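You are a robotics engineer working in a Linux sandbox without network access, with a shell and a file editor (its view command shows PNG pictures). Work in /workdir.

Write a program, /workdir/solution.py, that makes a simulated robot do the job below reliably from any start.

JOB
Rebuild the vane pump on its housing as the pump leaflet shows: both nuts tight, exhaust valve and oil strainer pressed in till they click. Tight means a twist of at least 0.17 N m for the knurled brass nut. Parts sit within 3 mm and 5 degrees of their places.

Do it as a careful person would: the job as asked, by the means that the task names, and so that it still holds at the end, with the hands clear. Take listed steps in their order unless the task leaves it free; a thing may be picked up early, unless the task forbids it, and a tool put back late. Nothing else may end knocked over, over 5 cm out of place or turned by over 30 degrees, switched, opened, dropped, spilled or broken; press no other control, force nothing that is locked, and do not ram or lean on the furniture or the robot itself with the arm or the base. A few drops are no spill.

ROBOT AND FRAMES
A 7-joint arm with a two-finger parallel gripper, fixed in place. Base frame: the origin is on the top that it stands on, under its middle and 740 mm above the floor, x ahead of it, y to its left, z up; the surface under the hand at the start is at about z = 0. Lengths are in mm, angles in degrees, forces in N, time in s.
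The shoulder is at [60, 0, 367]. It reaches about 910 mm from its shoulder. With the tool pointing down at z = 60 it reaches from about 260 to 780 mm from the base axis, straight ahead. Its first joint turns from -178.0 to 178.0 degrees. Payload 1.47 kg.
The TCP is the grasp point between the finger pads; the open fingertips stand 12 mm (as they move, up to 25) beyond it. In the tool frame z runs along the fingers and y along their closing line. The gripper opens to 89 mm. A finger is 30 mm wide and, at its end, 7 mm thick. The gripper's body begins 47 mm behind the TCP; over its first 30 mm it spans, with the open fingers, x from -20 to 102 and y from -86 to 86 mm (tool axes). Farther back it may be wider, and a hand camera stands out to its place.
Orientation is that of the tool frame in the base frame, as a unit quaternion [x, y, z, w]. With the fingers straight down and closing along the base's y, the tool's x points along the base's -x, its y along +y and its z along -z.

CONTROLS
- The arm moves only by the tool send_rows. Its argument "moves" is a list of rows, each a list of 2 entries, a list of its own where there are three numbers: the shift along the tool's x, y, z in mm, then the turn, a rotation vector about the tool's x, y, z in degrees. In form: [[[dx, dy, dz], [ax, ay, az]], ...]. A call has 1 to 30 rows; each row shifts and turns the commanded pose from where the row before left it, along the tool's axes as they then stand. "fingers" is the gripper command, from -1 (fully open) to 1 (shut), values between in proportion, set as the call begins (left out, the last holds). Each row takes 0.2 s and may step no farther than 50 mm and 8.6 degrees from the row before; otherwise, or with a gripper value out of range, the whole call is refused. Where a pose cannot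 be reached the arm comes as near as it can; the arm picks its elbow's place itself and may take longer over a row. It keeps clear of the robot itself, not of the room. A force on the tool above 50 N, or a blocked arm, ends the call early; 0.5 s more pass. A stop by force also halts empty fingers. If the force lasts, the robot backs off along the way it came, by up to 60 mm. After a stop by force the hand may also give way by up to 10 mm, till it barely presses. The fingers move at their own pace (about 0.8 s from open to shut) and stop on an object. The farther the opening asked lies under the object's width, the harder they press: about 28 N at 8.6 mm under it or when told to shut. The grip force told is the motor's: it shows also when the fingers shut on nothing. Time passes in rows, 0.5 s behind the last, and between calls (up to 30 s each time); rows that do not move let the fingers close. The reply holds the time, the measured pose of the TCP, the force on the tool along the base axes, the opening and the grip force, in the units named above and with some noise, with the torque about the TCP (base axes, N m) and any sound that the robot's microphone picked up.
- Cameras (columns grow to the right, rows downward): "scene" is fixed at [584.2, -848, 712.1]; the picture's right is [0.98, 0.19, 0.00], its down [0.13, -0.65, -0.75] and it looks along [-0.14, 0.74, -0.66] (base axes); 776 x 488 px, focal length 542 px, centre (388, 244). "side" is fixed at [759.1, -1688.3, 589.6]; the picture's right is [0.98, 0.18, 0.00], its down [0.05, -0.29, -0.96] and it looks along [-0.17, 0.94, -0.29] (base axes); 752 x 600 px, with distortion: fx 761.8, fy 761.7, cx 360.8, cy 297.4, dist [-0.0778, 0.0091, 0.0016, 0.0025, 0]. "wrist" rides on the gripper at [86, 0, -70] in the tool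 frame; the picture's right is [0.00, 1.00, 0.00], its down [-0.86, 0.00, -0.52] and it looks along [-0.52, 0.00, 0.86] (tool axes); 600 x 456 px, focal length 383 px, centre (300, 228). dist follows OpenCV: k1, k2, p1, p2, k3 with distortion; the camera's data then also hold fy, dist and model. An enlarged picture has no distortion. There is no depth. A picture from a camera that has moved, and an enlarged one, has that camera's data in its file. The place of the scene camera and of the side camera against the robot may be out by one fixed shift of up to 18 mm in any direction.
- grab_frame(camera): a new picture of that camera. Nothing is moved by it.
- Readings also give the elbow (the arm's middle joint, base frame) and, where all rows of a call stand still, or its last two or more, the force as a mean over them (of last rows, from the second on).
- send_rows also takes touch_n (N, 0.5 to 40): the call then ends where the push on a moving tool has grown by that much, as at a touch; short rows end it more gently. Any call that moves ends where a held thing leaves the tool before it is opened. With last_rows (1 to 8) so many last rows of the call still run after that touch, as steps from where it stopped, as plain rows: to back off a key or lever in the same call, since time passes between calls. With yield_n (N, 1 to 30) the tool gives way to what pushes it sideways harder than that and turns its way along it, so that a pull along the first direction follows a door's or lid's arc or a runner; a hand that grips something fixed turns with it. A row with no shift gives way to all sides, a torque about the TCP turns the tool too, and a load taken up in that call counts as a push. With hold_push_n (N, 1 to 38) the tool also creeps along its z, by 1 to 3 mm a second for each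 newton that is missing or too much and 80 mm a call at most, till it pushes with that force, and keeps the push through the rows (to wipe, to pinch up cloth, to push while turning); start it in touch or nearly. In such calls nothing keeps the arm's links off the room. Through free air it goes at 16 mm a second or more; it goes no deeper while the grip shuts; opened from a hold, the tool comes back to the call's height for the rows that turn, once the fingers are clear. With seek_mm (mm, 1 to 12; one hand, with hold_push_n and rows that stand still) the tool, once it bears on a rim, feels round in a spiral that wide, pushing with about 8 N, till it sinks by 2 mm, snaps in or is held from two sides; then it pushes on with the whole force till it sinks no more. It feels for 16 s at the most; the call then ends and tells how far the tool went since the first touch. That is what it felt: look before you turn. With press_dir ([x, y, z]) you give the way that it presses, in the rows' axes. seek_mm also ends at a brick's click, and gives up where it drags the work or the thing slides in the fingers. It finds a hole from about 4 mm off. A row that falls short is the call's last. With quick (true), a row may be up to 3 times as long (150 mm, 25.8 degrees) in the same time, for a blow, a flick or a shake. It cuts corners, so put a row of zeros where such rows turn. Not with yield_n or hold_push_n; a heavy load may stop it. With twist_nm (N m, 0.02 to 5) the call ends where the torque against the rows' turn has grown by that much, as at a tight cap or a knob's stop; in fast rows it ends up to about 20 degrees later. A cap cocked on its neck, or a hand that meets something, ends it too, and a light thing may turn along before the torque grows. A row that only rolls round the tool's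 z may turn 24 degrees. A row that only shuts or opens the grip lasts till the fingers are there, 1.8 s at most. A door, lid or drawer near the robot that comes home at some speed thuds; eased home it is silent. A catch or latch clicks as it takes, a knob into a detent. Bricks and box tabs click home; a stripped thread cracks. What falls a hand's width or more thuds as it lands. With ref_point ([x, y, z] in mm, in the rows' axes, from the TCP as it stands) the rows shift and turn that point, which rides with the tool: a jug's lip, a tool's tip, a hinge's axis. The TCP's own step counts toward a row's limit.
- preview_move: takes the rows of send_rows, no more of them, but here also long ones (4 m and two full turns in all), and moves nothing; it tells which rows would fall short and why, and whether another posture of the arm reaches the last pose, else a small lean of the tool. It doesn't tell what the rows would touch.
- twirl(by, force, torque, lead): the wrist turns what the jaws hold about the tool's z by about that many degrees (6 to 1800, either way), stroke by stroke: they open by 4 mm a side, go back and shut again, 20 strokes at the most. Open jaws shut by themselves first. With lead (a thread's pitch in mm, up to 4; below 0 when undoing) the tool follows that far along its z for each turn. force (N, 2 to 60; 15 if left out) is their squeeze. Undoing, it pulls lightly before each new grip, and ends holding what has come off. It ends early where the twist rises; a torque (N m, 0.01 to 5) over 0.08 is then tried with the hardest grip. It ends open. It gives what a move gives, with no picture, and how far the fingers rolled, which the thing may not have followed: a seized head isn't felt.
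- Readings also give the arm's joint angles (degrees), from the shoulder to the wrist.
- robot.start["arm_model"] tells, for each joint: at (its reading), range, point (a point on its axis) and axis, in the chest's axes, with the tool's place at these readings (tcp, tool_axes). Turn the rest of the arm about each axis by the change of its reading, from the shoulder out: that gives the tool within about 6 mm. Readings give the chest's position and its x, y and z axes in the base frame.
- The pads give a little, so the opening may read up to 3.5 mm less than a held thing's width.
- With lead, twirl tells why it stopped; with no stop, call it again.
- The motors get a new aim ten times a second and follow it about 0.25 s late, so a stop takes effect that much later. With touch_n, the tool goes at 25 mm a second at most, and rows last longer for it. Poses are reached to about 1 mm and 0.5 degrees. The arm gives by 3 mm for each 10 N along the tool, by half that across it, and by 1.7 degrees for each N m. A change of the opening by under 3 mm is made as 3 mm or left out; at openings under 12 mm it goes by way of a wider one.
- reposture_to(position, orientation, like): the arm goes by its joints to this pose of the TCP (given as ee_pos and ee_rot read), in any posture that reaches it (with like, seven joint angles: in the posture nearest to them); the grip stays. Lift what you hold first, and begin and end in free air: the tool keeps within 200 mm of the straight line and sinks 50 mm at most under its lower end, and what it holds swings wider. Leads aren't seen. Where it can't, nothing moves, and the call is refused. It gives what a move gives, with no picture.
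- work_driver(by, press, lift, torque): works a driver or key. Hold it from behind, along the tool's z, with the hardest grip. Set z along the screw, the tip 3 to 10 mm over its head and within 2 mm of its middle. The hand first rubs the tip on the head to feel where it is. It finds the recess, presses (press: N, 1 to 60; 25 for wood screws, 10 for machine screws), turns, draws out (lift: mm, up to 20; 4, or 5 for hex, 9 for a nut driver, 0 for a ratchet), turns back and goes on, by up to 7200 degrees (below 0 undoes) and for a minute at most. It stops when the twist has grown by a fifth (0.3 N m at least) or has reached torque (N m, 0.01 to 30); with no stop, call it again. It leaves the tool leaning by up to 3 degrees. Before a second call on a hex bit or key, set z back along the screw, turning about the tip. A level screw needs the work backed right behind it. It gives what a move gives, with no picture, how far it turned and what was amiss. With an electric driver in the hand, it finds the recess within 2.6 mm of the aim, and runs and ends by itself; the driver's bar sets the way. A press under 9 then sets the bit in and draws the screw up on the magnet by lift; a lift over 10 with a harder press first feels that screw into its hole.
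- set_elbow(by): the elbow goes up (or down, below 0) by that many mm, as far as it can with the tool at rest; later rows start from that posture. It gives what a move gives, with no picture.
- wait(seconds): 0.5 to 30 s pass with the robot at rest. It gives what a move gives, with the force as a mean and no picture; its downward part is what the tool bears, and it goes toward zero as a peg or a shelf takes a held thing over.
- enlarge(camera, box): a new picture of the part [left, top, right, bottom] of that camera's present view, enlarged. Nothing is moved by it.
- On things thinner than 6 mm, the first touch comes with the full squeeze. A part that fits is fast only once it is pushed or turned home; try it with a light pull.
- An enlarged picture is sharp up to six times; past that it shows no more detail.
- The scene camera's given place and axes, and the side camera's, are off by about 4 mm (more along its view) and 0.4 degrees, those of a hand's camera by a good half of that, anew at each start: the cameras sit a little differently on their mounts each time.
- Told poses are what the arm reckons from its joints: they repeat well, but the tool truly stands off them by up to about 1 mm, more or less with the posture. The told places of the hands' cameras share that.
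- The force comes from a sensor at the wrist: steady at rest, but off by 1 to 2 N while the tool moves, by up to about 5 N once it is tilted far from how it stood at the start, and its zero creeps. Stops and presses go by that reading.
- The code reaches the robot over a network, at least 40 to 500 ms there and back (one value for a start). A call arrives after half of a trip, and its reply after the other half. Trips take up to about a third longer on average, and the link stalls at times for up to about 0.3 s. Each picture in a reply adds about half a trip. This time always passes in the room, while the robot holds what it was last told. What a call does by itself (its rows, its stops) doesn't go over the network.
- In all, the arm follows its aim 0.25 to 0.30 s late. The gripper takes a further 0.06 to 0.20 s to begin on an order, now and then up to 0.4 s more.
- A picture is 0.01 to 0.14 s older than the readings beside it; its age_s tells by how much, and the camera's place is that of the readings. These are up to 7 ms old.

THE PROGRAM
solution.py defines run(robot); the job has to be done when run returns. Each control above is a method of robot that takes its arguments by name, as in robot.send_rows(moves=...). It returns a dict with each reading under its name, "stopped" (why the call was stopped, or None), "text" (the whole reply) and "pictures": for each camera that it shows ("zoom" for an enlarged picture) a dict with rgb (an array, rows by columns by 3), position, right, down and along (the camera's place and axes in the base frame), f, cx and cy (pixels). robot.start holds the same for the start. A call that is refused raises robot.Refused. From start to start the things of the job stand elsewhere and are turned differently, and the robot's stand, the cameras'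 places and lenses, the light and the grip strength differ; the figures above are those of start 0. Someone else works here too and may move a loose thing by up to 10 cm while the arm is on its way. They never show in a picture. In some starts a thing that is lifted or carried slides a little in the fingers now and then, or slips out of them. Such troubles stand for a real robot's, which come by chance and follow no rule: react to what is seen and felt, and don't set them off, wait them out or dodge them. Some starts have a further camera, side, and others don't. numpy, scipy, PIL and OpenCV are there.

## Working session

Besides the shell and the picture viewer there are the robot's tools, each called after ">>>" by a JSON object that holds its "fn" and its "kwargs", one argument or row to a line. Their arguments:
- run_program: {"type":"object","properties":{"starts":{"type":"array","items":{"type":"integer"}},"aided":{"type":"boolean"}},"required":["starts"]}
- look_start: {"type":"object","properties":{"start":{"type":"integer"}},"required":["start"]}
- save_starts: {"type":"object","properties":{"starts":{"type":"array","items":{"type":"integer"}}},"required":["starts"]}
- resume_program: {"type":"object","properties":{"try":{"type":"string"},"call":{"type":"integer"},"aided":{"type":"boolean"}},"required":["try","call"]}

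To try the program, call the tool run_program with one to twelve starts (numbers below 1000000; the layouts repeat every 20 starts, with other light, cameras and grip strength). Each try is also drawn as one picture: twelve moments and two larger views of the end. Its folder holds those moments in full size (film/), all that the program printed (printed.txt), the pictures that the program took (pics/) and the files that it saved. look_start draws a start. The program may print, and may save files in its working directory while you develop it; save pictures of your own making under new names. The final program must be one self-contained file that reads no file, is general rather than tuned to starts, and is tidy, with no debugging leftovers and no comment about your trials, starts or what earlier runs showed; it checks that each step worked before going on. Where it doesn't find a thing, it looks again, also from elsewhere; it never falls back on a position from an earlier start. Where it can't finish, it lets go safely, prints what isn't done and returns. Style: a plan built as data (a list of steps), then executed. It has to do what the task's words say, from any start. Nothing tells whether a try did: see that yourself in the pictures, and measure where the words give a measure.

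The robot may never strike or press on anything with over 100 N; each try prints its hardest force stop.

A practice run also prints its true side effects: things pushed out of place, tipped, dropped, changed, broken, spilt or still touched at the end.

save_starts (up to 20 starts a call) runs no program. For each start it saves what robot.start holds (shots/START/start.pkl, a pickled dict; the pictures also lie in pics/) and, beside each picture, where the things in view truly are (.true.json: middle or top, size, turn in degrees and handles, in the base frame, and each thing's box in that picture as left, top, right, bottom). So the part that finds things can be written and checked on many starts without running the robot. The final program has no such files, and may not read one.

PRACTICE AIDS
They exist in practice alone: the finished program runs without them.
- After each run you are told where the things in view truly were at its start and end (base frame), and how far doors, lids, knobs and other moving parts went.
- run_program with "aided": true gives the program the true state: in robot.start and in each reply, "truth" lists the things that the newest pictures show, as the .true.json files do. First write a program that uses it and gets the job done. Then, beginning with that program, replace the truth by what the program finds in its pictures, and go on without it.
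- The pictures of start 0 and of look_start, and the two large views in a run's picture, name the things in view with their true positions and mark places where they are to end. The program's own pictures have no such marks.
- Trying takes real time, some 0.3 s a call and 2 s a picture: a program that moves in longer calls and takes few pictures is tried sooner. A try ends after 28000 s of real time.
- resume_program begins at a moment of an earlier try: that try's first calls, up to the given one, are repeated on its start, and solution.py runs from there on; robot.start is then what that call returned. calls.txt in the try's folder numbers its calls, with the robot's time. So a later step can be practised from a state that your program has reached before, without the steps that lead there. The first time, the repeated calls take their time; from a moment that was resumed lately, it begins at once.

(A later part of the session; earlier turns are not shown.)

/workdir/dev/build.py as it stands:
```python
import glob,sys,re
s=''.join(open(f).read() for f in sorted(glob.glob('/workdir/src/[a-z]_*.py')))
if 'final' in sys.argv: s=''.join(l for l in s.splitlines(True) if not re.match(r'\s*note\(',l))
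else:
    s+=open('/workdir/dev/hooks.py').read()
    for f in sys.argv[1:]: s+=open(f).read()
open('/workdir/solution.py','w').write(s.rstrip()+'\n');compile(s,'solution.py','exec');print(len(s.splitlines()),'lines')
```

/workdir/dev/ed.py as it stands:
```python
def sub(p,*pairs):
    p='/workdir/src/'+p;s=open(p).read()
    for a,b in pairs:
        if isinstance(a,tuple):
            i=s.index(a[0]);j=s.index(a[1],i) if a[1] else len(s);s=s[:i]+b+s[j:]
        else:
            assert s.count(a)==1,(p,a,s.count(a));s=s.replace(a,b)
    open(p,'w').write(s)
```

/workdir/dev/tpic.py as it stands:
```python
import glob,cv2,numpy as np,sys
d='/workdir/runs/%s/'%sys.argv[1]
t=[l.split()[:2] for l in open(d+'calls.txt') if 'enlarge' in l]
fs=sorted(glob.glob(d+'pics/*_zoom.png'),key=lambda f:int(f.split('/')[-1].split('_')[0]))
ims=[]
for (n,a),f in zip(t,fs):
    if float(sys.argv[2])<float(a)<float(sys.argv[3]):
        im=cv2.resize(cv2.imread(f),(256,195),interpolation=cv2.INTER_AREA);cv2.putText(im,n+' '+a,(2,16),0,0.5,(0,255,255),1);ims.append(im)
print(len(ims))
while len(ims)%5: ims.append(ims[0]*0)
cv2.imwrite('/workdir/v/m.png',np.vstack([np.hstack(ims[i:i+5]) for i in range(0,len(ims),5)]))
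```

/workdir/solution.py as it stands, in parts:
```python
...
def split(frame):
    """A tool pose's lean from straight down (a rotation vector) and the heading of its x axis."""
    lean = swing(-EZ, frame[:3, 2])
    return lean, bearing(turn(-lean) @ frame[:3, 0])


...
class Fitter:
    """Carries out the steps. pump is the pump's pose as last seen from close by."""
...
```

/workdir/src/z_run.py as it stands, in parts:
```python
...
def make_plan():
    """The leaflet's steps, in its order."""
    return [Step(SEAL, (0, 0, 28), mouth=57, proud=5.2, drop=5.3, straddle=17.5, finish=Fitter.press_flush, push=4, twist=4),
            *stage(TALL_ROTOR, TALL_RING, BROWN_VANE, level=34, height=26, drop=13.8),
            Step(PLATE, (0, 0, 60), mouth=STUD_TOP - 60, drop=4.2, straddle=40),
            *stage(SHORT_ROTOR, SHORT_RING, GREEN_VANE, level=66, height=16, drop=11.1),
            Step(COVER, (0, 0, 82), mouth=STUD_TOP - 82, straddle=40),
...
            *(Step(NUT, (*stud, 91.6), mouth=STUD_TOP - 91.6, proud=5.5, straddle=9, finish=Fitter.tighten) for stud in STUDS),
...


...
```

```bash
cd /workdir; cp /tmp/solution_045.py solution.py; python3 - <<'E'
import glob
for f in sorted(glob.glob('runs/048*/log.txt')):
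    t=open(f).read()
    for T in t.split(' TRIAL ')[1:]:
        L=T.split('\n')
        print(f[14:17],L[0][:9],*[l.split()[3][:4]+' '+l.split()[4] for l in L if ' remedy ' in l],'|',*[l.split('s]')[1][:50] for l in L if any(k in l for k in(' END',' SEEN','TROUBLE'))])
E
```

```text
162 -2.0,+0.0 work 20.75 real 20.7 work 20.6 hop 23.97 real 20.8 work 21.12 hop 23.91 |  END 8.21
162 +0.0,+1.3 work 17.7 |  END 9.0
162 +1.5,+0.0 |  END 8.88  SEEN 0.02
162 +2.0,+0.0 |  END 8.07
162 +0.0,-1.3 work 20.64 real 20.39 |  END 13.89
162 -1.5,+0.0 work 20.9 real 20.85 work 17.05 |  END 8.55  SEEN 0.03
165 -2.0,+0.0 work 20.08 real 20.16 work 20.16 hop 23.76 real 20.31 work 20.31 hop 24.41 |  END 8.41
165 +0.0,+1.3 work 17.54 |  END 9.14
165 +1.5,+0.0 |  END 11.11  SEEN 0.02
165 +2.0,+0.0 |  END 8.16
165 +0.0,-1.3 work 19.96 real 20.0 work 20.0 hop 24.32 real 20.95 work 20.95 hop 24.24 real 21.0 work 21.0 hop 23.9 real 21.13 work 21.02 hop 24.02 |  END 10.52
165 -1.5,+0.0 work 17.08 real 16.06 |  END 14.26  SEEN 0.01
167 -2.0,+0.0 work 20.56 real 20.66 work 20.26 hop 23.92 real 20.91 work 20.93 hop 24.22 |  END 8.32
167 +0.0,+1.3 work 18.3 |  END 9.8
167 +1.5,+0.0 |  END 7.91  SEEN 0.01
167 +2.0,+0.0 |  END 8.4
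167 +0.0,-1.3 work 20.29 real 20.14 work 13.54 |  END 13.54
167 -1.5,+0.0 work 20.58 real 20.5 work 20.5 hop 24.01 real 20.72 work 20.72 hop 24.42 |  END 8.62  SEEN 0.02
```

```bash
cd /workdir; python3 dev/tpic.py 045_start171 35 215
```

```text
12
```

View /workdir/v/m.png

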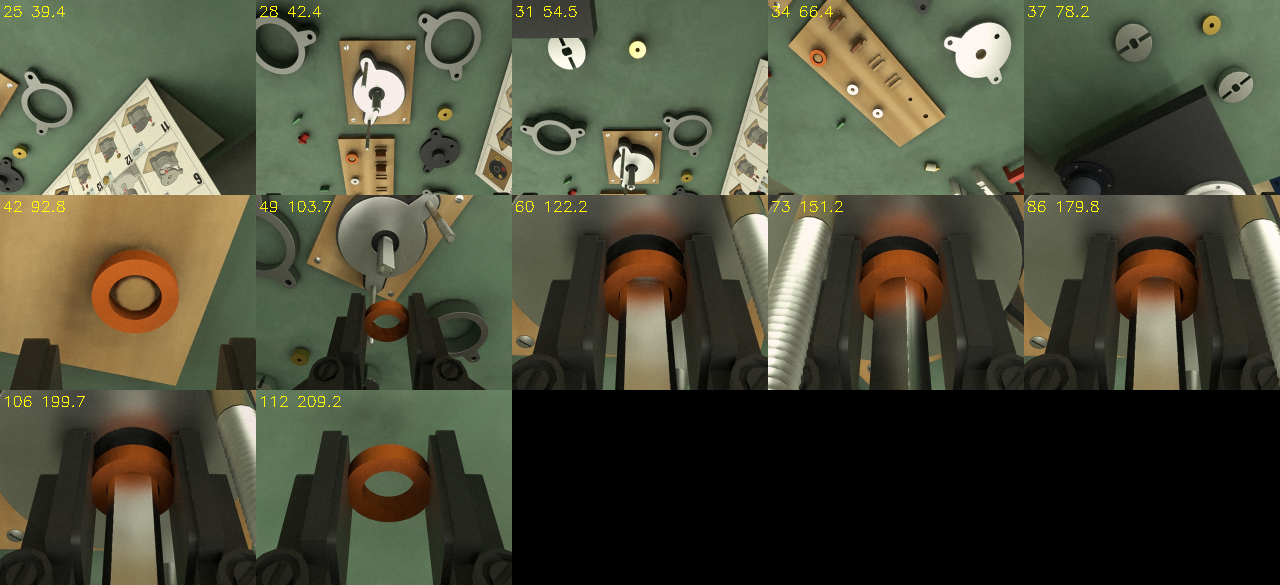

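```bash
cd /workdir; python3 - <<'E'
exec(open('/workdir/dev/ed.py').read())
sub('z_run.py',
("""drop=5.3, straddle=17.5, finish=Fitter.press_flush, push=4, twist=4),""","""drop=5.3, leeway=5, straddle=17.5,
                 finish=Fitter.press_flush, push=4, twist=4),"""),
("drop=4.2, straddle=40)","drop=4.2, leeway=4, straddle=40)"))
E
python3 dev/build.py final && python3 dev/lint.py; cp solution.py /tmp/solution_049.py; rm -rf /tmp/src_049; cp -r src /tmp/src_049; sed -n '/^def make_plan/,/^def execute/p' solution.py
```

```text
2538 lines
unused top ['run']
undefined []
unused local edges 153 {'eye'}
longest [(134, 1552), (134, 1803), (135, 1920), (137, 2103), (141, 2278)]
[]
def make_plan():
    """The leaflet's steps, in its order."""
    return [Step(SEAL, (0, 0, 28), mouth=57, proud=5.2, drop=5.3, leeway=5, straddle=17.5,
                 finish=Fitter.press_flush, push=4, twist=4),
            *stage(TALL_ROTOR, TALL_RING, BROWN_VANE, level=34, height=26, drop=13.8),
            Step(PLATE, (0, 0, 60), mouth=STUD_TOP - 60, drop=4.2, leeway=4, straddle=40),
            *stage(SHORT_ROTOR, SHORT_RING, GREEN_VANE, level=66, height=16, drop=11.1),
            Step(COVER, (0, 0, 82), mouth=STUD_TOP - 82, straddle=40),
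            *(Step(WASHER, (*stud, 90), mouth=STUD_TOP - 90, drop=8.2, leeway=7, straddle=9, tippy=True) for stud in STUDS),
            *(Step(NUT, (*stud, 91.6), mouth=STUD_TOP - 91.6, proud=5.5, straddle=9, finish=Fitter.tighten) for stud in STUDS),
            Step(STRAINER, (*STRAINER_PORT, 90), mouth=7, proud=4.2, finish=Fitter.press_in, host=COVER, tippy=True),
            Step(VALVE, (*VALVE_PORT, 90), mouth=7, proud=4.6, finish=Fitter.press_in, host=COVER, push=15, tippy=True)]


def execute(fitter, plan):
```

>>> {"fn": "run_program", "kwargs": {
  "starts": [172,173,174,175,176,177,178,179,180,183,185,191]
}}

```text
start 172: the program ran to its end; ended at 1408 s after 614 calls; force stops 0; side effects: none; picture: runs/049_start172/film.png
truly, at the start (base frame, mm): orange shaft seal middle [596.0, 16.0, 23.0], turned -14.0 degrees; tall slotted rotor middle [167.0, 124.0, 13.0], turned -7.0 degrees; tall stator ring middle [276.0, -48.0, 13.0], turned 37.0 degrees; tall brown vane middle [596.0, 76.0, 25.0], turned 76.0 degrees; tall brown vane middle [634.0, 66.0, 25.0], turned 76.0 degrees; short slotted rotor middle [165.0, 210.0, 8.0], turned 19.0 degrees; short stator ring middle [57.0, 280.0, 8.0], turned -101.0 degrees; short green vane middle [375.0, -28.0, 8.0], turned 92.0 degrees; short green vane middle [398.0, 2.0, 8.0], turned -160.0 degrees; flat middle plate middle [724.0, 196.0, 15.0], turned -8.0 degrees; black end cover middle [556.0, 228.0, 11.0], turned 2.0 degrees; small steel washer middle [664.0, -1.0, 21.0], turned -14.0 degrees; small steel washer middle [723.0, -15.0, 21.0], turned -14.0 degrees; knurled brass nut middle [234.0, 181.0, 8.0], turned 171.0 degrees; knurled brass nut middle [302.0, 173.0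, 8.0], turned -46.0 degrees; red exhaust valve middle [516.0, 50.0, 9.0], turned 140.0 degrees
truly, at the end (base frame, mm): orange shaft seal middle [410.0, 100.0, 31.0], turned -24.0 degrees; tall slotted rotor middle [410.0, 100.0, 47.0], turned 0.0 degrees; tall stator ring middle [410.0, 103.0, 47.0], turned -1.0 degrees; tall brown vane middle [390.0, 100.0, 47.0], turned 0.0 degrees; tall brown vane middle [430.0, 99.0, 47.0], turned 0.0 degrees; short slotted rotor middle [410.0, 100.0, 74.0], turned 0.0 degrees; short stator ring middle [410.0, 103.0, 74.0], turned 0.0 degrees; short green vane middle [430.0, 100.0, 74.0], turned -180.0 degrees; short green vane middle [390.0, 100.0, 74.0], turned 180.0 degrees; flat middle plate middle [410.0, 103.0, 63.0], turned 0.0 degrees; black end cover middle [410.0, 104.0, 93.0], turned 0.0 degrees; small steel washer middle [361.0, 86.0, 91.0], turned -11.0 degrees; small steel washer middle [460.0, 86.0, 91.0], turned -14.0 degrees; knurled brass nut middle [460.0, 86.0, 99.0], turned 130.0 degrees; knurled brass nut middle [360.0, 86.0, 99.0], turned -61.0 degrees; red exhaust valve middle [389.0, 124.0, 95.0], turned -71.0 degrees
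Trying again: the arm stopped short (stopped in row 8: the held thing left the tool; the commanded pose is now the measured one).
Trying again: there is no clear way for the arm.
The pump is rebuilt.

start 173: the program ran to its end; ended at 1230 s after 503 calls; force stops 0; side effects: none; picture: runs/049_start173/film.png
truly, at the start (base frame, mm): orange shaft seal middle [415.0, -326.0, 23.0], turned -37.0 degrees; tall slotted rotor middle [263.0, 142.0, 13.0], turned -64.0 degrees; tall stator ring middle [237.0, -73.0, 13.0], turned 46.0 degrees; tall brown vane middle [437.0, -270.0, 25.0], turned 53.0 degrees; tall brown vane middle [469.0, -294.0, 25.0], turned 53.0 degrees; short slotted rotor middle [320.0, 243.0, 8.0], turned 20.0 degrees; short stator ring middle [404.0, 42.0, 8.0], turned -37.0 degrees; short green vane middle [489.0, -140.0, 8.0], turned 47.0 degrees; short green vane middle [719.0, -371.0, 8.0], turned -159.0 degrees; flat middle plate middle [695.0, -264.0, 15.0], turned -38.0 degrees; black end cover middle [598.0, -162.0, 11.0], turned -46.0 degrees; small steel washer middle [471.0, -367.0, 21.0], turned -37.0 degrees; small steel washer middle [519.0, -403.0, 21.0], turned -37.0 degrees; knurled brass nut middle [280.0, -168.0, 8.0], turned -154.0 degrees; knurled brass nut middle [316.0, -213.0, 8.0], turned -34.0 degrees; red exhaust valve middle [483.0, -66.0, 8.0], turned 117.0 degrees
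truly, at the end (base frame, mm): orange shaft seal middle [397.0, -113.0, 31.0], turned -30.0 degrees; tall slotted rotor middle [396.0, -113.0, 47.0], turned -45.0 degrees; tall stator ring middle [399.0, -110.0, 47.0], turned -45.0 degrees; tall brown vane middle [411.0, -128.0, 47.0], turned -45.0 degrees; tall brown vane middle [382.0, -99.0, 47.0], turned -45.0 degrees; short slotted rotor middle [396.0, -113.0, 74.0], turned -45.0 degrees; short stator ring middle [399.0, -110.0, 74.0], turned -45.0 degrees; short green vane middle [382.0, -99.0, 74.0], turned 135.0 degrees; short green vane middle [410.0, -127.0, 74.0], turned -46.0 degrees; flat middle plate middle [399.0, -110.0, 63.0], turned -45.0 degrees; black end cover middle [399.0, -110.0, 93.0], turned -45.0 degrees; small steel washer middle [351.0, -88.0, 91.0], turned 0.0 degrees; small steel washer middle [421.0, -159.0, 91.0], turned -16.0 degrees; knurled brass nut middle [421.0, -158.0, 99.0], turned -174.0 degrees; knurled brass nut middle [351.0, -88.0, 99.0], turned -28.0 degrees; red exhaust valve middle [398.0, -81.0, 95.0], turned -81.0 degrees
The pump is rebuilt.

start 174: the program ran to its end; ended at 1495 s after 621 calls; force stops 0; side effects: none; picture: runs/049_start174/film.png
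truly, at the start (base frame, mm): orange shaft seal middle [519.0, -208.0, 23.0], turned -49.0 degrees; tall slotted rotor middle [213.0, 82.0, 13.0], turned 5.0 degrees; tall stator ring middle [233.0, -73.0, 13.0], turned 63.0 degrees; tall brown vane middle [553.0, -159.0, 25.0], turned 41.0 degrees; tall brown vane middle [579.0, -189.0, 25.0], turned 41.0 degrees; short slotted rotor middle [358.0, 290.0, 8.0], turned 132.0 degrees; short stator ring middle [352.0, 113.0, 8.0], turned -36.0 degrees; short green vane middle [494.0, -317.0, 8.0], turned 118.0 degrees; short green vane middle [426.0, -258.0, 8.0], turned 115.0 degrees; flat middle plate middle [780.0, -223.0, 15.0], turned -52.0 degrees; black end cover middle [648.0, -111.0, 11.0], turned -38.0 degrees; small steel washer middle [564.0, -261.0, 21.0], turned -49.0 degrees; small steel washer middle [604.0, -306.0, 21.0], turned -49.0 degrees; knurled brass nut middle [511.0, 34.0, 8.0], turned -120.0 degrees; knurled brass nut middle [343.0, 2.0, 8.0], turned -58.0 degrees; red exhaust valve middle [741.0, -439.0, 9.0], turned 91.0 degrees
truly, at the end (base frame, mm): orange shaft seal middle [432.0, -78.0, 31.0], turned -37.0 degrees; tall slotted rotor middle [431.0, -78.0, 47.0], turned -45.0 degrees; tall stator ring middle [434.0, -75.0, 47.0], turned -45.0 degrees; tall brown vane middle [446.0, -92.0, 47.0], turned -45.0 degrees; tall brown vane middle [417.0, -63.0, 47.0], turned -44.0 degrees; short slotted rotor middle [431.0, -78.0, 74.0], turned -45.0 degrees; short stator ring middle [434.0, -75.0, 74.0], turned -45.0 degrees; short green vane middle [445.0, -92.0, 74.0], turned 135.0 degrees; short green vane middle [417.0, -63.0, 74.0], turned 135.0 degrees; flat middle plate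 middle [434.0, -75.0, 63.0], turned -45.0 degrees; black end cover middle [434.0, -75.0, 93.0], turned -45.0 degrees; small steel washer middle [386.0, -53.0, 91.0], turned -33.0 degrees; small steel washer middle [456.0, -124.0, 91.0], turned -35.0 degrees; knurled brass nut middle [386.0, -52.0, 99.0], turned -136.0 degrees; knurled brass nut middle [457.0, -123.0, 99.0], turned -162.0 degrees; red exhaust valve middle [433.0, -46.0, 95.0], turned 101.0 degrees
Trying again: the tall ring lies otherwise than it seemed.
Trying again: the green vane has left the fingers.
The pump is rebuilt.

start 175: the program ran to its end; ended at 1400 s after 521 calls; force stops 0; side effects: none; picture: runs/049_start175/film.png
truly, at the start (base frame, mm): orange shaft seal middle [509.0, -239.0, 23.0], turned -45.0 degrees; tall slotted rotor middle [299.0, -184.0, 13.0], turned -177.0 degrees; tall stator ring middle [227.0, -62.0, 13.0], turned -151.0 degrees; tall brown vane middle [540.0, -188.0, 25.0], turned 45.0 degrees; tall brown vane middle [568.0, -216.0, 25.0], turned 45.0 degrees; short slotted rotor middle [303.0, 273.0, 8.0], turned -32.0 degrees; short stator ring middle [363.0, 99.0, 8.0], turned 5.0 degrees; short green vane middle [723.0, -372.0, 8.0], turned -136.0 degrees; short green vane middle [530.0, 32.0, 8.0], turned -30.0 degrees; flat middle plate middle [782.0, -219.0, 15.0], turned -56.0 degrees; black end cover middle [602.0, -70.0, 11.0], turned 127.0 degrees; small steel washer middle [559.0, -289.0, 21.0], turned -45.0 degrees; small steel washer middle [601.0, -332.0, 21.0], turned -45.0 degrees; knurled brass nut middle [396.0, -235.0, 8.0], turned 108.0 degrees; knurled brass nut middle [470.0, 28.0, 8.0], turned 149.0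 degrees; red exhaust valve middle [678.0, -175.0, 9.0], turned 177.0 degrees
truly, at the end (base frame, mm): orange shaft seal middle [432.0, -78.0, 31.0], turned -51.0 degrees; tall slotted rotor middle [432.0, -78.0, 47.0], turned 136.0 degrees; tall stator ring middle [435.0, -75.0, 47.0], turned -45.0 degrees; tall brown vane middle [417.0, -64.0, 47.0], turned -44.0 degrees; tall brown vane middle [446.0, -92.0, 47.0], turned -44.0 degrees; short slotted rotor middle [432.0, -78.0, 74.0], turned -44.0 degrees; short stator ring middle [434.0, -75.0, 74.0], turned -45.0 degrees; short green vane middle [446.0, -92.0, 74.0], turned -45.0 degrees; short green vane middle [417.0, -63.0, 74.0], turned -44.0 degrees; flat middle plate middle [434.0, -76.0, 63.0], turned -45.0 degrees; black end cover middle [435.0, -75.0, 93.0], turned -45.0 degrees; small steel washer middle [387.0, -52.0, 91.0], turned -45.0 degrees; small steel washer middle [457.0, -123.0, 91.0], turned -40.0 degrees; knurled brass nut middle [457.0, -123.0, 99.0], turned 110.0 degrees; knurled brass nut middle [386.0, -52.0, 99.0], turned 90.0 degrees; red exhaust valve middle [434.0, -46.0, 95.0], turned 81.0 degrees
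Trying again: the tall rotor is not where it was seen.
The pump is rebuilt.

start 176: the program ran to its end; ended at 1528 s after 531 calls; force stops 0; side effects: none; picture: runs/049_start176/film.png
truly, at the start (base frame, mm): orange shaft seal middle [509.0, -233.0, 23.0], turned -44.0 degrees; tall slotted rotor middle [169.0, 107.0, 13.0], turned -124.0 degrees; tall stator ring middle [240.0, 7.0, 13.0], turned 141.0 degrees; tall brown vane middle [539.0, -181.0, 25.0], turned 46.0 degrees; tall brown vane middle [568.0, -209.0, 25.0], turned 46.0 degrees; short slotted rotor middle [346.0, 335.0, 8.0], turned 12.0 degrees; short stator ring middle [319.0, 122.0, 8.0], turned 128.0 degrees; short green vane middle [551.0, -43.0, 8.0], turned -47.0 degrees; short green vane middle [493.0, -327.0, 8.0], turned -75.0 degrees; flat middle plate middle [772.0, -225.0, 15.0], turned -49.0 degrees; black end cover middle [634.0, -115.0, 11.0], turned -37.0 degrees; small steel washer middle [560.0, -282.0, 21.0], turned -44.0 degrees; small steel washer middle [603.0, -323.0, 21.0], turned -44.0 degrees; knurled brass nut middle [350.0, 7.0, 8.0], turned 137.0 degrees; knurled brass nut middle [563.0, 6.0, 8.0], turned -147.0 degrees; red exhaust valve middle [304.0, -170.0, 9.0], turned -148.0 degrees
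truly, at the end (base frame, mm): orange shaft seal middle [432.0, -78.0, 31.0], turned -31.0 degrees; tall slotted rotor middle [432.0, -78.0, 47.0], turned -44.0 degrees; tall stator ring middle [434.0, -75.0, 47.0], turned -45.0 degrees; tall brown vane middle [416.0, -64.0, 47.0], turned -43.0 degrees; tall brown vane middle [446.0, -92.0, 47.0], turned -44.0 degrees; short slotted rotor middle [431.0, -77.0, 74.0], turned -45.0 degrees; short stator ring middle [434.0, -75.0, 74.0], turned -45.0 degrees; short green vane middle [417.0, -63.0, 74.0], turned -45.0 degrees; short green vane middle [445.0, -91.0, 74.0], turned -45.0 degrees; flat middle plate middle [434.0, -75.0, 63.0], turned -45.0 degrees; black end cover middle [434.0, -75.0, 93.0], turned -45.0 degrees; small steel washer middle [457.0, -123.0, 91.0], turned -44.0 degrees; small steel washer middle [386.0, -53.0, 91.0], turned -33.0 degrees; knurled brass nut middle [386.0, -52.0, 99.0], turned 4.0 degrees; knurled brass nut middle [457.0, -123.0, 99.0], turned -61.0 degrees; red exhaust valve middle [434.0, -46.0, 95.0], turned 82.0 degrees
Trying again: the short rotor has left the fingers.
Trying again: the arm stopped short (stopped in row 8: the held thing left the tool; the commanded pose is now the measured one).
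The pump is rebuilt.

start 177: the program ran to its end; ended at 1561 s after 626 calls; force stops 0; side effects: none; picture: runs/049_start177/film.png
truly, at the start (base frame, mm): orange shaft seal middle [188.0, -555.0, 23.0], turned -90.0 degrees; tall slotted rotor middle [115.0, -402.0, 13.0], turned 39.0 degrees; tall stator ring middle [243.0, -266.0, 13.0], turned 4.0 degrees; tall brown vane middle [246.0, -540.0, 25.0], turned 0.0 degrees; tall brown vane middle [246.0, -580.0, 25.0], turned 0.0 degrees; short slotted rotor middle [375.0, -210.0, 8.0], turned 14.0 degrees; short stator ring middle [270.0, -134.0, 8.0], turned -107.0 degrees; short green vane middle [284.0, -453.0, 16.0], turned 60.0 degrees; short green vane middle [237.0, -498.0, 3.0], turned 10.0 degrees; flat middle plate middle [373.0, -723.0, 15.0], turned -85.0 degrees; black end cover middle [348.0, -581.0, 11.0], turned -89.0 degrees; small steel washer middle [188.0, -625.0, 21.0], turned -90.0 degrees; small steel washer middle [187.0, -685.0, 21.0], turned -90.0 degrees; knurled brass nut middle [112.0, -504.0, 8.0], turned -101.0 degrees; knurled brass nut middle [400.0, -375.0, 8.0], turned -115.0 degrees; red exhaust valve middle [392.0, -472.0, 9.0], turned -103.0 degrees
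truly, at the end (base frame, mm): orange shaft seal middle [250.0, -410.0, 31.0], turned -75.0 degrees; tall slotted rotor middle [250.0, -410.0, 47.0], turned 90.0 degrees; tall stator ring middle [254.0, -411.0, 47.0], turned -90.0 degrees; tall brown vane middle [250.0, -432.0, 47.0], turned -91.0 degrees; tall brown vane middle [251.0, -391.0, 47.0], turned -90.0 degrees; short slotted rotor middle [250.0, -410.0, 74.0], turned -90.0 degrees; short stator ring middle [254.0, -410.0, 74.0], turned -90.0 degrees; short green vane middle [250.0, -390.0, 74.0], turned 90.0 degrees; short green vane middle [250.0, -430.0, 74.0], turned 90.0 degrees; flat middle plate middle [253.0, -410.0, 63.0], turned -90.0 degrees; black end cover middle [254.0, -410.0, 93.0], turned -90.0 degrees; small steel washer middle [237.0, -360.0, 91.0], turned -89.0 degrees; small steel washer middle [236.0, -460.0, 91.0], turned -106.0 degrees; knurled brass nut middle [236.0, -460.0, 99.0], turned -101.0 degrees; knurled brass nut middle [236.0, -360.0, 99.0], turned -122.0 degrees; red exhaust valve middle [275.0, -389.0, 95.0], turned 36.0 degrees
The pump is rebuilt.

start 178: the program ran to its end; ended at 1488 s after 555 calls; force stops 0; side effects: none; picture: runs/049_start178/film.png
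truly, at the start (base frame, mm): orange shaft seal middle [429.0, -230.0, 23.0], turned -47.0 degrees; tall slotted rotor middle [194.0, -193.0, 13.0], turned 112.0 degrees; tall stator ring middle [233.0, -6.0, 13.0], turned 141.0 degrees; tall brown vane middle [462.0, -179.0, 25.0], turned 43.0 degrees; tall brown vane middle [489.0, -208.0, 25.0], turned 43.0 degrees; short slotted rotor middle [351.0, 268.0, 8.0], turned -83.0 degrees; short stator ring middle [313.0, 103.0, 8.0], turned -128.0 degrees; short green vane middle [361.0, -268.0, 8.0], turned -107.0 degrees; short green vane middle [255.0, -163.0, 8.0], turned 171.0 degrees; flat middle plate middle [715.0, -205.0, 15.0], turned -45.0 degrees; black end cover middle [541.0, -94.0, 11.0], turned -52.0 degrees; small steel washer middle [477.0, -281.0, 21.0], turned -47.0 degrees; small steel washer middle [518.0, -325.0, 21.0], turned -47.0 degrees; knurled brass nut middle [232.0, -130.0, 8.0], turned 54.0 degrees; knurled brass nut middle [406.0, 25.0, 8.0], turned -106.0 degrees; red exhaust valve middle [334.0, -211.0, 8.0], turned 111.0 degrees
truly, at the end (base frame, mm): orange shaft seal middle [361.0, -78.0, 31.0], turned -28.0 degrees; tall slotted rotor middle [360.0, -78.0, 47.0], turned 135.0 degrees; tall stator ring middle [363.0, -75.0, 47.0], turned -45.0 degrees; tall brown vane middle [346.0, -63.0, 47.0], turned -45.0 degrees; tall brown vane middle [375.0, -92.0, 47.0], turned -45.0 degrees; short slotted rotor middle [361.0, -78.0, 74.0], turned 135.0 degrees; short stator ring middle [363.0, -75.0, 74.0], turned -45.0 degrees; short green vane middle [374.0, -92.0, 74.0], turned -45.0 degrees; short green vane middle [347.0, -64.0, 74.0], turned 136.0 degrees; flat middle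 plate middle [363.0, -76.0, 63.0], turned -45.0 degrees; black end cover middle [363.0, -75.0, 93.0], turned -45.0 degrees; small steel washer middle [386.0, -123.0, 91.0], turned -43.0 degrees; small steel washer middle [316.0, -52.0, 91.0], turned -43.0 degrees; knurled brass nut middle [386.0, -123.0, 99.0], turned 51.0 degrees; knurled brass nut middle [315.0, -52.0, 99.0], turned -177.0 degrees; red exhaust valve middle [362.0, -46.0, 95.0], turned -99.0 degrees
The pump is rebuilt.

start 179: the program ran to its end; ended at 1382 s after 521 calls; force stops 0; side effects: none; picture: runs/049_start179/film.png
truly, at the start (base frame, mm): orange shaft seal middle [185.0, -415.0, 23.0], turned -90.0 degrees; tall slotted rotor middle [104.0, -253.0, 13.0], turned 170.0 degrees; tall stator ring middle [202.0, -18.0, 13.0], turned 93.0 degrees; tall brown vane middle [242.0, -400.0, 25.0], turned 0.0 degrees; tall brown vane middle [243.0, -440.0, 25.0], turned 0.0 degrees; short slotted rotor middle [341.0, 91.0, 8.0], turned 110.0 degrees; short stator ring middle [361.0, -74.0, 8.0], turned 34.0 degrees; short green vane middle [287.0, -170.0, 8.0], turned -26.0 degrees; short green vane middle [147.0, -313.0, 8.0], turned -42.0 degrees; flat middle plate middle [375.0, -608.0, 15.0], turned -83.0 degrees; black end cover middle [351.0, -417.0, 11.0], turned -76.0 degrees; small steel washer middle [185.0, -485.0, 21.0], turned -90.0 degrees; small steel washer middle [185.0, -545.0, 21.0], turned -90.0 degrees; knurled brass nut middle [386.0, -304.0, 8.0], turned -177.0 degrees; knurled brass nut middle [171.0, -204.0, 8.0], turned -50.0 degrees; red exhaust valve middle [488.0, -488.0, 9.0], turned 73.0 degrees
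truly, at the end (base frame, mm): orange shaft seal middle [250.0, -260.0, 31.0], turned -86.0 degrees; tall slotted rotor middle [250.0, -260.0, 47.0], turned 90.0 degrees; tall stator ring middle [254.0, -260.0, 47.0], turned -90.0 degrees; tall brown vane middle [251.0, -239.0, 47.0], turned -91.0 degrees; tall brown vane middle [250.0, -281.0, 47.0], turned -90.0 degrees; short slotted rotor middle [251.0, -260.0, 74.0], turned 90.0 degrees; short stator ring middle [254.0, -260.0, 74.0], turned -90.0 degrees; short green vane middle [251.0, -240.0, 74.0], turned -90.0 degrees; flat middle plate middle [254.0, -260.0, 63.0], turned -90.0 degrees; black end cover middle [254.0, -261.0, 93.0], turned -90.0 degrees; small steel washer middle [236.0, -310.0, 91.0], turned -90.0 degrees; small steel washer middle [237.0, -210.0, 91.0], turned -74.0 degrees; knurled brass nut middle [236.0, -210.0, 99.0], turned 156.0 degrees; knurled brass nut middle [236.0, -310.0, 99.0], turned 147.0 degrees; red exhaust valve middle [274.0, -240.0, 95.0], turned 72.0 degrees; white oil strainer middle [274.0, -282.0, 99.0], turned -45.0 degrees
The pump is rebuilt.

start 180: the program ran to its end; ended at 1181 s after 556 calls; force stops 0; side effects: none; picture: runs/049_start180/film.png
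truly, at the start (base frame, mm): orange shaft seal middle [443.0, -197.0, 23.0], turned -50.0 degrees; tall slotted rotor middle [300.0, 172.0, 13.0], turned -122.0 degrees; tall stator ring middle [220.0, 25.0, 13.0], turned 148.0 degrees; tall brown vane middle [478.0, -148.0, 25.0], turned 40.0 degrees; tall brown vane middle [504.0, -179.0, 25.0], turned 40.0 degrees; short slotted rotor middle [330.0, 316.0, 8.0], turned 71.0 degrees; short stator ring middle [370.0, 63.0, 8.0], turned -129.0 degrees; short green vane middle [491.0, -58.0, 8.0], turned -149.0 degrees; short green vane middle [384.0, -281.0, 8.0], turned 27.0 degrees; flat middle plate middle [712.0, -230.0, 15.0], turned -19.0 degrees; black end cover middle [576.0, -99.0, 11.0], turned -44.0 degrees; small steel washer middle [488.0, -251.0, 21.0], turned -50.0 degrees; small steel washer middle [526.0, -297.0, 21.0], turned -50.0 degrees; knurled brass nut middle [297.0, -210.0, 8.0], turned -155.0 degrees; knurled brass nut middle [259.0, -119.0, 8.0], turned 91.0 degrees; red exhaust valve middle [587.0, -446.0, 9.0], turned -155.0 degrees
truly, at the end (base frame, mm): orange shaft seal middle [361.0, -78.0, 31.0], turned -54.0 degrees; tall slotted rotor middle [361.0, -78.0, 47.0], turned 135.0 degrees; tall stator ring middle [364.0, -75.0, 47.0], turned -45.0 degrees; tall brown vane middle [376.0, -93.0, 47.0], turned -45.0 degrees; tall brown vane middle [346.0, -63.0, 47.0], turned -45.0 degrees; short slotted rotor middle [330.0, 316.0, 8.0], turned 71.0 degrees; short stator ring middle [370.0, 63.0, 8.0], turned -129.0 degrees; short green vane middle [491.0, -58.0, 8.0], turned -149.0 degrees; short green vane middle [384.0, -281.0, 8.0], turned 27.0 degrees; flat middle plate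 middle [712.0, -230.0, 15.0], turned -19.0 degrees; black end cover middle [576.0, -99.0, 11.0], turned -44.0 degrees; small steel washer middle [488.0, -251.0, 21.0], turned -50.0 degrees; small steel washer middle [526.0, -297.0, 21.0], turned -50.0 degrees; knurled brass nut middle [297.0, -210.0, 8.0], turned -155.0 degrees; knurled brass nut middle [259.0, -119.0, 8.0], turned 91.0 degrees; red exhaust valve middle [587.0, -446.0, 9.0], turned -155.0 degrees
Trying again: the tall rotor is not where it was seen.
Giving up: no brown vane is to be seen.
Not done: brown vane, middle plate, short rotor, short ring, green vane, green vane, end cover, washer, washer, knurled nut, knurled nut, oil strainer, exhaust valve.

start 183: the program ran to its end; ended at 1435 s after 523 calls; force stops 0; side effects: none; picture: runs/049_start183/film.png
truly, at the start (base frame, mm): orange shaft seal middle [489.0, -235.0, 23.0], turned -61.0 degrees; tall slotted rotor middle [181.0, 72.0, 13.0], turned 110.0 degrees; tall stator ring middle [267.0, -111.0, 13.0], turned -160.0 degrees; tall brown vane middle [532.0, -193.0, 25.0], turned 29.0 degrees; tall brown vane middle [552.0, -228.0, 25.0], turned 29.0 degrees; short slotted rotor middle [328.0, 274.0, 8.0], turned -40.0 degrees; short stator ring middle [390.0, 142.0, 8.0], turned -58.0 degrees; short green vane middle [360.0, -193.0, 8.0], turned -22.0 degrees; short green vane middle [530.0, 31.0, 8.0], turned -6.0 degrees; flat middle plate middle [731.0, -202.0, 15.0], turned -33.0 degrees; black end cover middle [627.0, -92.0, 11.0], turned -34.0 degrees; small steel washer middle [523.0, -296.0, 21.0], turned -61.0 degrees; small steel washer middle [553.0, -348.0, 21.0], turned -61.0 degrees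; knurled brass nut middle [376.0, 24.0, 8.0], turned -48.0 degrees; knurled brass nut middle [475.0, 73.0, 8.0], turned -31.0 degrees; red exhaust valve middle [341.0, -3.0, 9.0], turned 103.0 degrees
truly, at the end (base frame, mm): orange shaft seal middle [432.0, -78.0, 31.0], turned -62.0 degrees; tall slotted rotor middle [432.0, -78.0, 47.0], turned 135.0 degrees; tall stator ring middle [434.0, -75.0, 47.0], turned -44.0 degrees; tall brown vane middle [417.0, -64.0, 47.0], turned -45.0 degrees; tall brown vane middle [446.0, -92.0, 47.0], turned -46.0 degrees; short slotted rotor middle [431.0, -77.0, 74.0], turned -45.0 degrees; short stator ring middle [435.0, -75.0, 74.0], turned -45.0 degrees; short green vane middle [446.0, -91.0, 74.0], turned -45.0 degrees; short green vane middle [417.0, -64.0, 74.0], turned -45.0 degrees; flat middle plate middle [434.0, -75.0, 63.0], turned -45.0 degrees; black end cover middle [434.0, -75.0, 93.0], turned -45.0 degrees; small steel washer middle [386.0, -52.0, 91.0], turned -28.0 degrees; small steel washer middle [457.0, -123.0, 91.0], turned -32.0 degrees; knurled brass nut middle [386.0, -52.0, 99.0], turned -151.0 degrees; knurled brass nut middle [457.0, -123.0, 99.0], turned -67.0 degrees; red exhaust valve middle [434.0, -46.0, 95.0], turned -1.0 degrees
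Trying again: the arm stopped short (stopped in row 8: the held thing left the tool; the commanded pose is now the measured one).
Trying again: the fingers did not close on the oil strainer as they should.
The pump is rebuilt.

start 185: the program ran to its end; ended at 1525 s after 547 calls; force stops 0; side effects: none; picture: runs/049_start185/film.png
truly, at the start (base frame, mm): orange shaft seal middle [489.0, -218.0, 23.0], turned -48.0 degrees; tall slotted rotor middle [223.0, 220.0, 13.0], turned -134.0 degrees; tall stator ring middle [223.0, -2.0, 13.0], turned -157.0 degrees; tall brown vane middle [522.0, -168.0, 25.0], turned 42.0 degrees; tall brown vane middle [549.0, -198.0, 25.0], turned 42.0 degrees; short slotted rotor middle [299.0, -144.0, 8.0], turned -116.0 degrees; short stator ring middle [385.0, 70.0, 8.0], turned 38.0 degrees; short green vane middle [509.0, 25.0, 8.0], turned -69.0 degrees; short green vane middle [414.0, -9.0, 16.0], turned 114.0 degrees; flat middle plate middle [735.0, -220.0, 15.0], turned -45.0 degrees; black end cover middle [627.0, -127.0, 11.0], turned -49.0 degrees; small steel washer middle [537.0, -270.0, 21.0], turned -48.0 degrees; small steel washer middle [577.0, -314.0, 21.0], turned -48.0 degrees; knurled brass nut middle [440.0, -296.0, 8.0], turned -53.0 degrees; knurled brass nut middle [521.0, -33.0, 8.0], turned -62.0 degrees; red exhaust valve middle [845.0, -71.0, 8.0], turned -179.0 degrees
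truly, at the end (base frame, mm): orange shaft seal middle [432.0, -78.0, 31.0], turned -55.0 degrees; tall slotted rotor middle [431.0, -77.0, 47.0], turned 135.0 degrees; tall stator ring middle [434.0, -75.0, 47.0], turned -45.0 degrees; tall brown vane middle [417.0, -63.0, 47.0], turned -45.0 degrees; tall brown vane middle [446.0, -92.0, 47.0], turned -46.0 degrees; short slotted rotor middle [431.0, -78.0, 74.0], turned -45.0 degrees; short stator ring middle [434.0, -75.0, 74.0], turned -45.0 degrees; short green vane middle [445.0, -92.0, 74.0], turned -45.0 degrees; flat middle plate middle [434.0, -75.0, 63.0], turned -45.0 degrees; black end cover middle [434.0, -76.0, 93.0], turned -45.0 degrees; small steel washer middle [386.0, -52.0, 91.0], turned -41.0 degrees; small steel washer middle [456.0, -123.0, 91.0], turned -33.0 degrees; knurled brass nut middle [386.0, -52.0, 99.0], turned -50.0 degrees; knurled brass nut middle [457.0, -123.0, 99.0], turned -124.0 degrees; red exhaust valve middle [434.0, -47.0, 95.0], turned -81.0 degrees; white oil strainer middle [463.0, -76.0, 99.0], turned -5.0 degrees
Trying again: the end cover lies otherwise than it seemed.
The pump is rebuilt.

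start 191: the program ran to its end; ended at 1379 s after 495 calls; force stops 0; side effects: none; picture: runs/049_start191/film.png
truly, at the start (base frame, mm): orange shaft seal middle [556.0, 197.0, 23.0], turned 0.0 degrees; tall slotted rotor middle [179.0, 161.0, 13.0], turned 16.0 degrees; tall stator ring middle [338.0, 106.0, 13.0], turned -94.0 degrees; tall brown vane middle [541.0, 255.0, 25.0], turned 90.0 degrees; tall brown vane middle [581.0, 255.0, 25.0], turned 90.0 degrees; short slotted rotor middle [72.0, 299.0, 8.0], turned 180.0 degrees; short stator ring middle [336.0, 363.0, 8.0], turned 36.0 degrees; short green vane middle [473.0, 102.0, 8.0], turned -53.0 degrees; short green vane middle [664.0, 123.0, 8.0], turned -87.0 degrees; flat middle plate middle [712.0, 390.0, 15.0], turned 15.0 degrees; black end cover middle [558.0, 376.0, 11.0], turned -3.0 degrees; small steel washer middle [626.0, 197.0, 21.0], turned 0.0 degrees; small steel washer middle [686.0, 197.0, 21.0], turned 0.0 degrees; knurled brass nut middle [181.0, 264.0, 8.0], turned 58.0 degrees; knurled brass nut middle [460.0, 371.0, 8.0], turned 75.0 degrees; red exhaust valve middle [517.0, 104.0, 9.0], turned 133.0 degrees
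truly, at the end (base frame, mm): orange shaft seal middle [411.0, 250.0, 31.0], turned 3.0 degrees; tall slotted rotor middle [410.0, 249.0, 47.0], turned 0.0 degrees; tall stator ring middle [410.0, 254.0, 47.0], turned 0.0 degrees; tall brown vane middle [430.0, 249.0, 47.0], turned -1.0 degrees; tall brown vane middle [389.0, 249.0, 47.0], turned 0.0 degrees; short slotted rotor middle [410.0, 249.0, 74.0], turned -180.0 degrees; short stator ring middle [410.0, 253.0, 74.0], turned -1.0 degrees; short green vane middle [390.0, 250.0, 74.0], turned 0.0 degrees; short green vane middle [431.0, 249.0, 74.0], turned -180.0 degrees; flat middle plate middle [411.0, 254.0, 63.0], turned 0.0 degrees; black end cover middle [410.0, 253.0, 93.0], turned 0.0 degrees; small steel washer middle [460.0, 236.0, 91.0], turned 3.0 degrees; small steel washer middle [360.0, 236.0, 91.0], turned 13.0 degrees; knurled brass nut middle [360.0, 236.0, 99.0], turned -14.0 degrees; knurled brass nut middle [460.0, 236.0, 99.0], turned 42.0 degrees; red exhaust valve middle [389.0, 273.0, 95.0], turned 144.0 degrees
The pump is rebuilt.
```

```bash
cd /workdir
awk '$4=="enlarge" && $2>215 && $2<480{printf "%s:%s ",$1,$2}' runs/049_start180/calls.txt; echo; python3 dev/tpic.py 049_start180 290 400; sed -n 1,40p dev/replay.py
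```

```text
87:217.4 92:230.6 99:241.7 124:284.3 128:290.9 133:296.7 136:303.7 139:309.9 146:322.4 152:337.4 157:345.9 166:368.3 173:379.8 177:388.8 185:407.6 201:437.4 204:440.4 208:449.4 215:462.4 220:474.6 223:477.4 
10
# rebuilds camera error + pump pose of a FINAL-build run from its pictures:  R=Run('035_start119'); R.view(call,opening)
import glob,json,pickle
exec(''.join(open(f).read() for f in sorted(glob.glob('/workdir/src/[a-z]_*.py'))))
np.set_printoptions(precision=2,suppress=True,linewidth=200)
def note(*a): pass
class Run:
    def __init__(s,name):
        s.d=d='/workdir/runs/%s/'%name
        s.calls=[int(l.split()[0]) for l in open(d+'calls.txt') if 'enlarge' in l]
        key=lambda f:int(f.split('/')[-1].split('_')[0])
        s.files=dict(zip(s.calls,sorted(glob.glob(d+'pics/*_zoom.png'),key=key)))
        s.wrist=Camera(s.pic(sorted(glob.glob(d+'pics/*_wrist.png'),key=key)[0]))
        p=s.pic(sorted(glob.glob(d+'pics/*_scene.png'),key=key)[0]);s.scene=Camera(p);s.overview=sv=View(p,s.scene)
        s.base=base=find_base(sv,sv.ground(sv.size/2),500)[0]
        views=[s.view(s.calls[0])]
        frames=[base@pose(yaw=yaw+half) for yaw in range(-9,10,3) for half in (0,180)]
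        frames=[fit(views,HOUSING,f,(5,5,5,0,0,3),4) for f in best_matches(views[0],HOUSING,frames,40)]
        pump=max(frames,key=lambda f:agreement(views[0],HOUSING,f))
        for c in s.calls[1:5]: views.insert(0,s.view(c))
        for reach in (12,3): pump=fit(views,HOUSING,shifted(pump,-EZ*pump[2,3]),(5,5,0,0,0,2),reach,(3,3,4,.4,.4,.4))
        s.pump=pump
    def pic(s,f):
        p=json.load(open(f[:-4]+'.json'));p['rgb']=cv2.imread(f)[:,:,::-1].copy();return p
    def view(s,c,opening=88.9):
        v=View(s.pic(s.files[c]),s.wrist);v.screens.append((hand_at(opening),v.tool));return v
def draw(v,items):
    im=v.rgb[:,:,::-1].copy()
    for shape,f,col in items:
        for p in v.outline(shape,f)[1]: cv2.circle(im,tuple(np.rint(p).astype(int).tolist()),1,col,-1)
    return im
```

View /workdir/v/m.png

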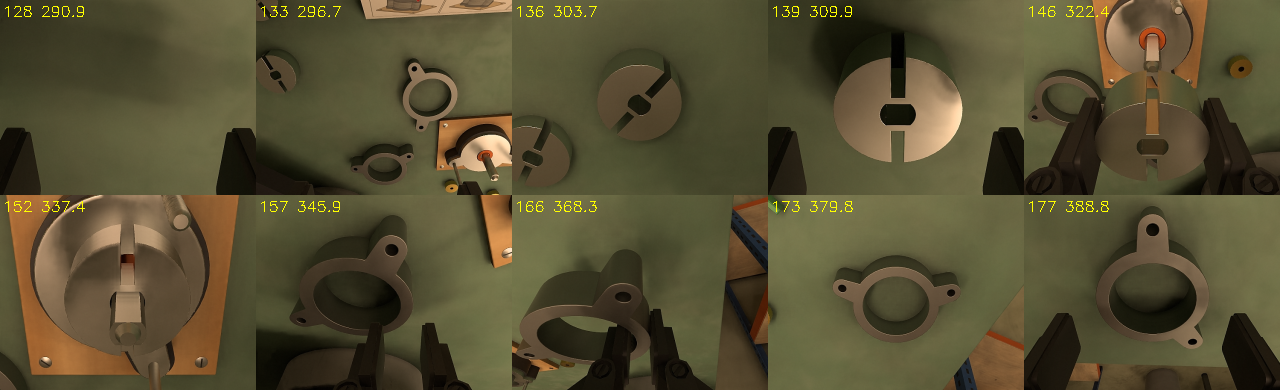

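```bash
cd /workdir; python3 dev/tpic.py 049_start180 445 560; sed -n '/^def colour_share/,/^def [a-z]*[^e](/p' src/e_vision.py | head -22; grep -n "BROWN\b\|BROWN =\|^BROWN\|GREEN =" src/*.py | cut -c1-220
```

```text
16
def colour_share(view, shape, tint, frame):
    """How much of a shape's upper side, if it lay in this pose, has a colour in the picture."""
    points = carry(frame, shape.middle + 0.86 * (shape.skin[::3] - shape.middle))
    points = points[view.shows(points) & (points[:, 2] >= np.percentile(points[:, 2], 70) - 3)]
    colours = view.sample(view.colour, points)[:, :2]
    return ((colours > tint[:, 0]) & (colours < tint[:, 1])).all(1).sum() / max(len(points), 1)


def match_region(view, mask, inside, outside, around, span):
    """The level pose near a point that best puts the inside points on a mask and the others off it."""
    mask = cv2.GaussianBlur(np.float32(mask), (0, 0), 1.5)
    points = np.vstack([inside, outside])
    signs = np.concatenate([np.full(len(inside), 1 / len(inside)), np.full(len(outside), -1 / len(outside))])
    best = (-1.0, np.array([*around[:2], 0.0]), 0.0)
    for reach, step, yaws in ((span, 12, np.arange(0, 360, 6)), (15, 3, np.arange(-6, 6.1, 1))):
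        places = best[1] + at_height(grid((-reach, -reach), (reach, reach), step).reshape(-1, 2), 0.0)
        for yaw in best[2] + yaws:
            scores = view.sample(mask, places[:, None] + points @ turn(EZ * yaw).T) @ signs
            if scores.max() > best[0]:
                best = (scores.max(), places[scores.argmax()], yaw)
    return pose(best[1], yaw=best[2]), best[0]

src/c_parts.py:164:BROWN_VANE = vane_kind("brown vane", 25.3, 8.5, [(0.45, 1.3), (-1.2, -0.05)])
```

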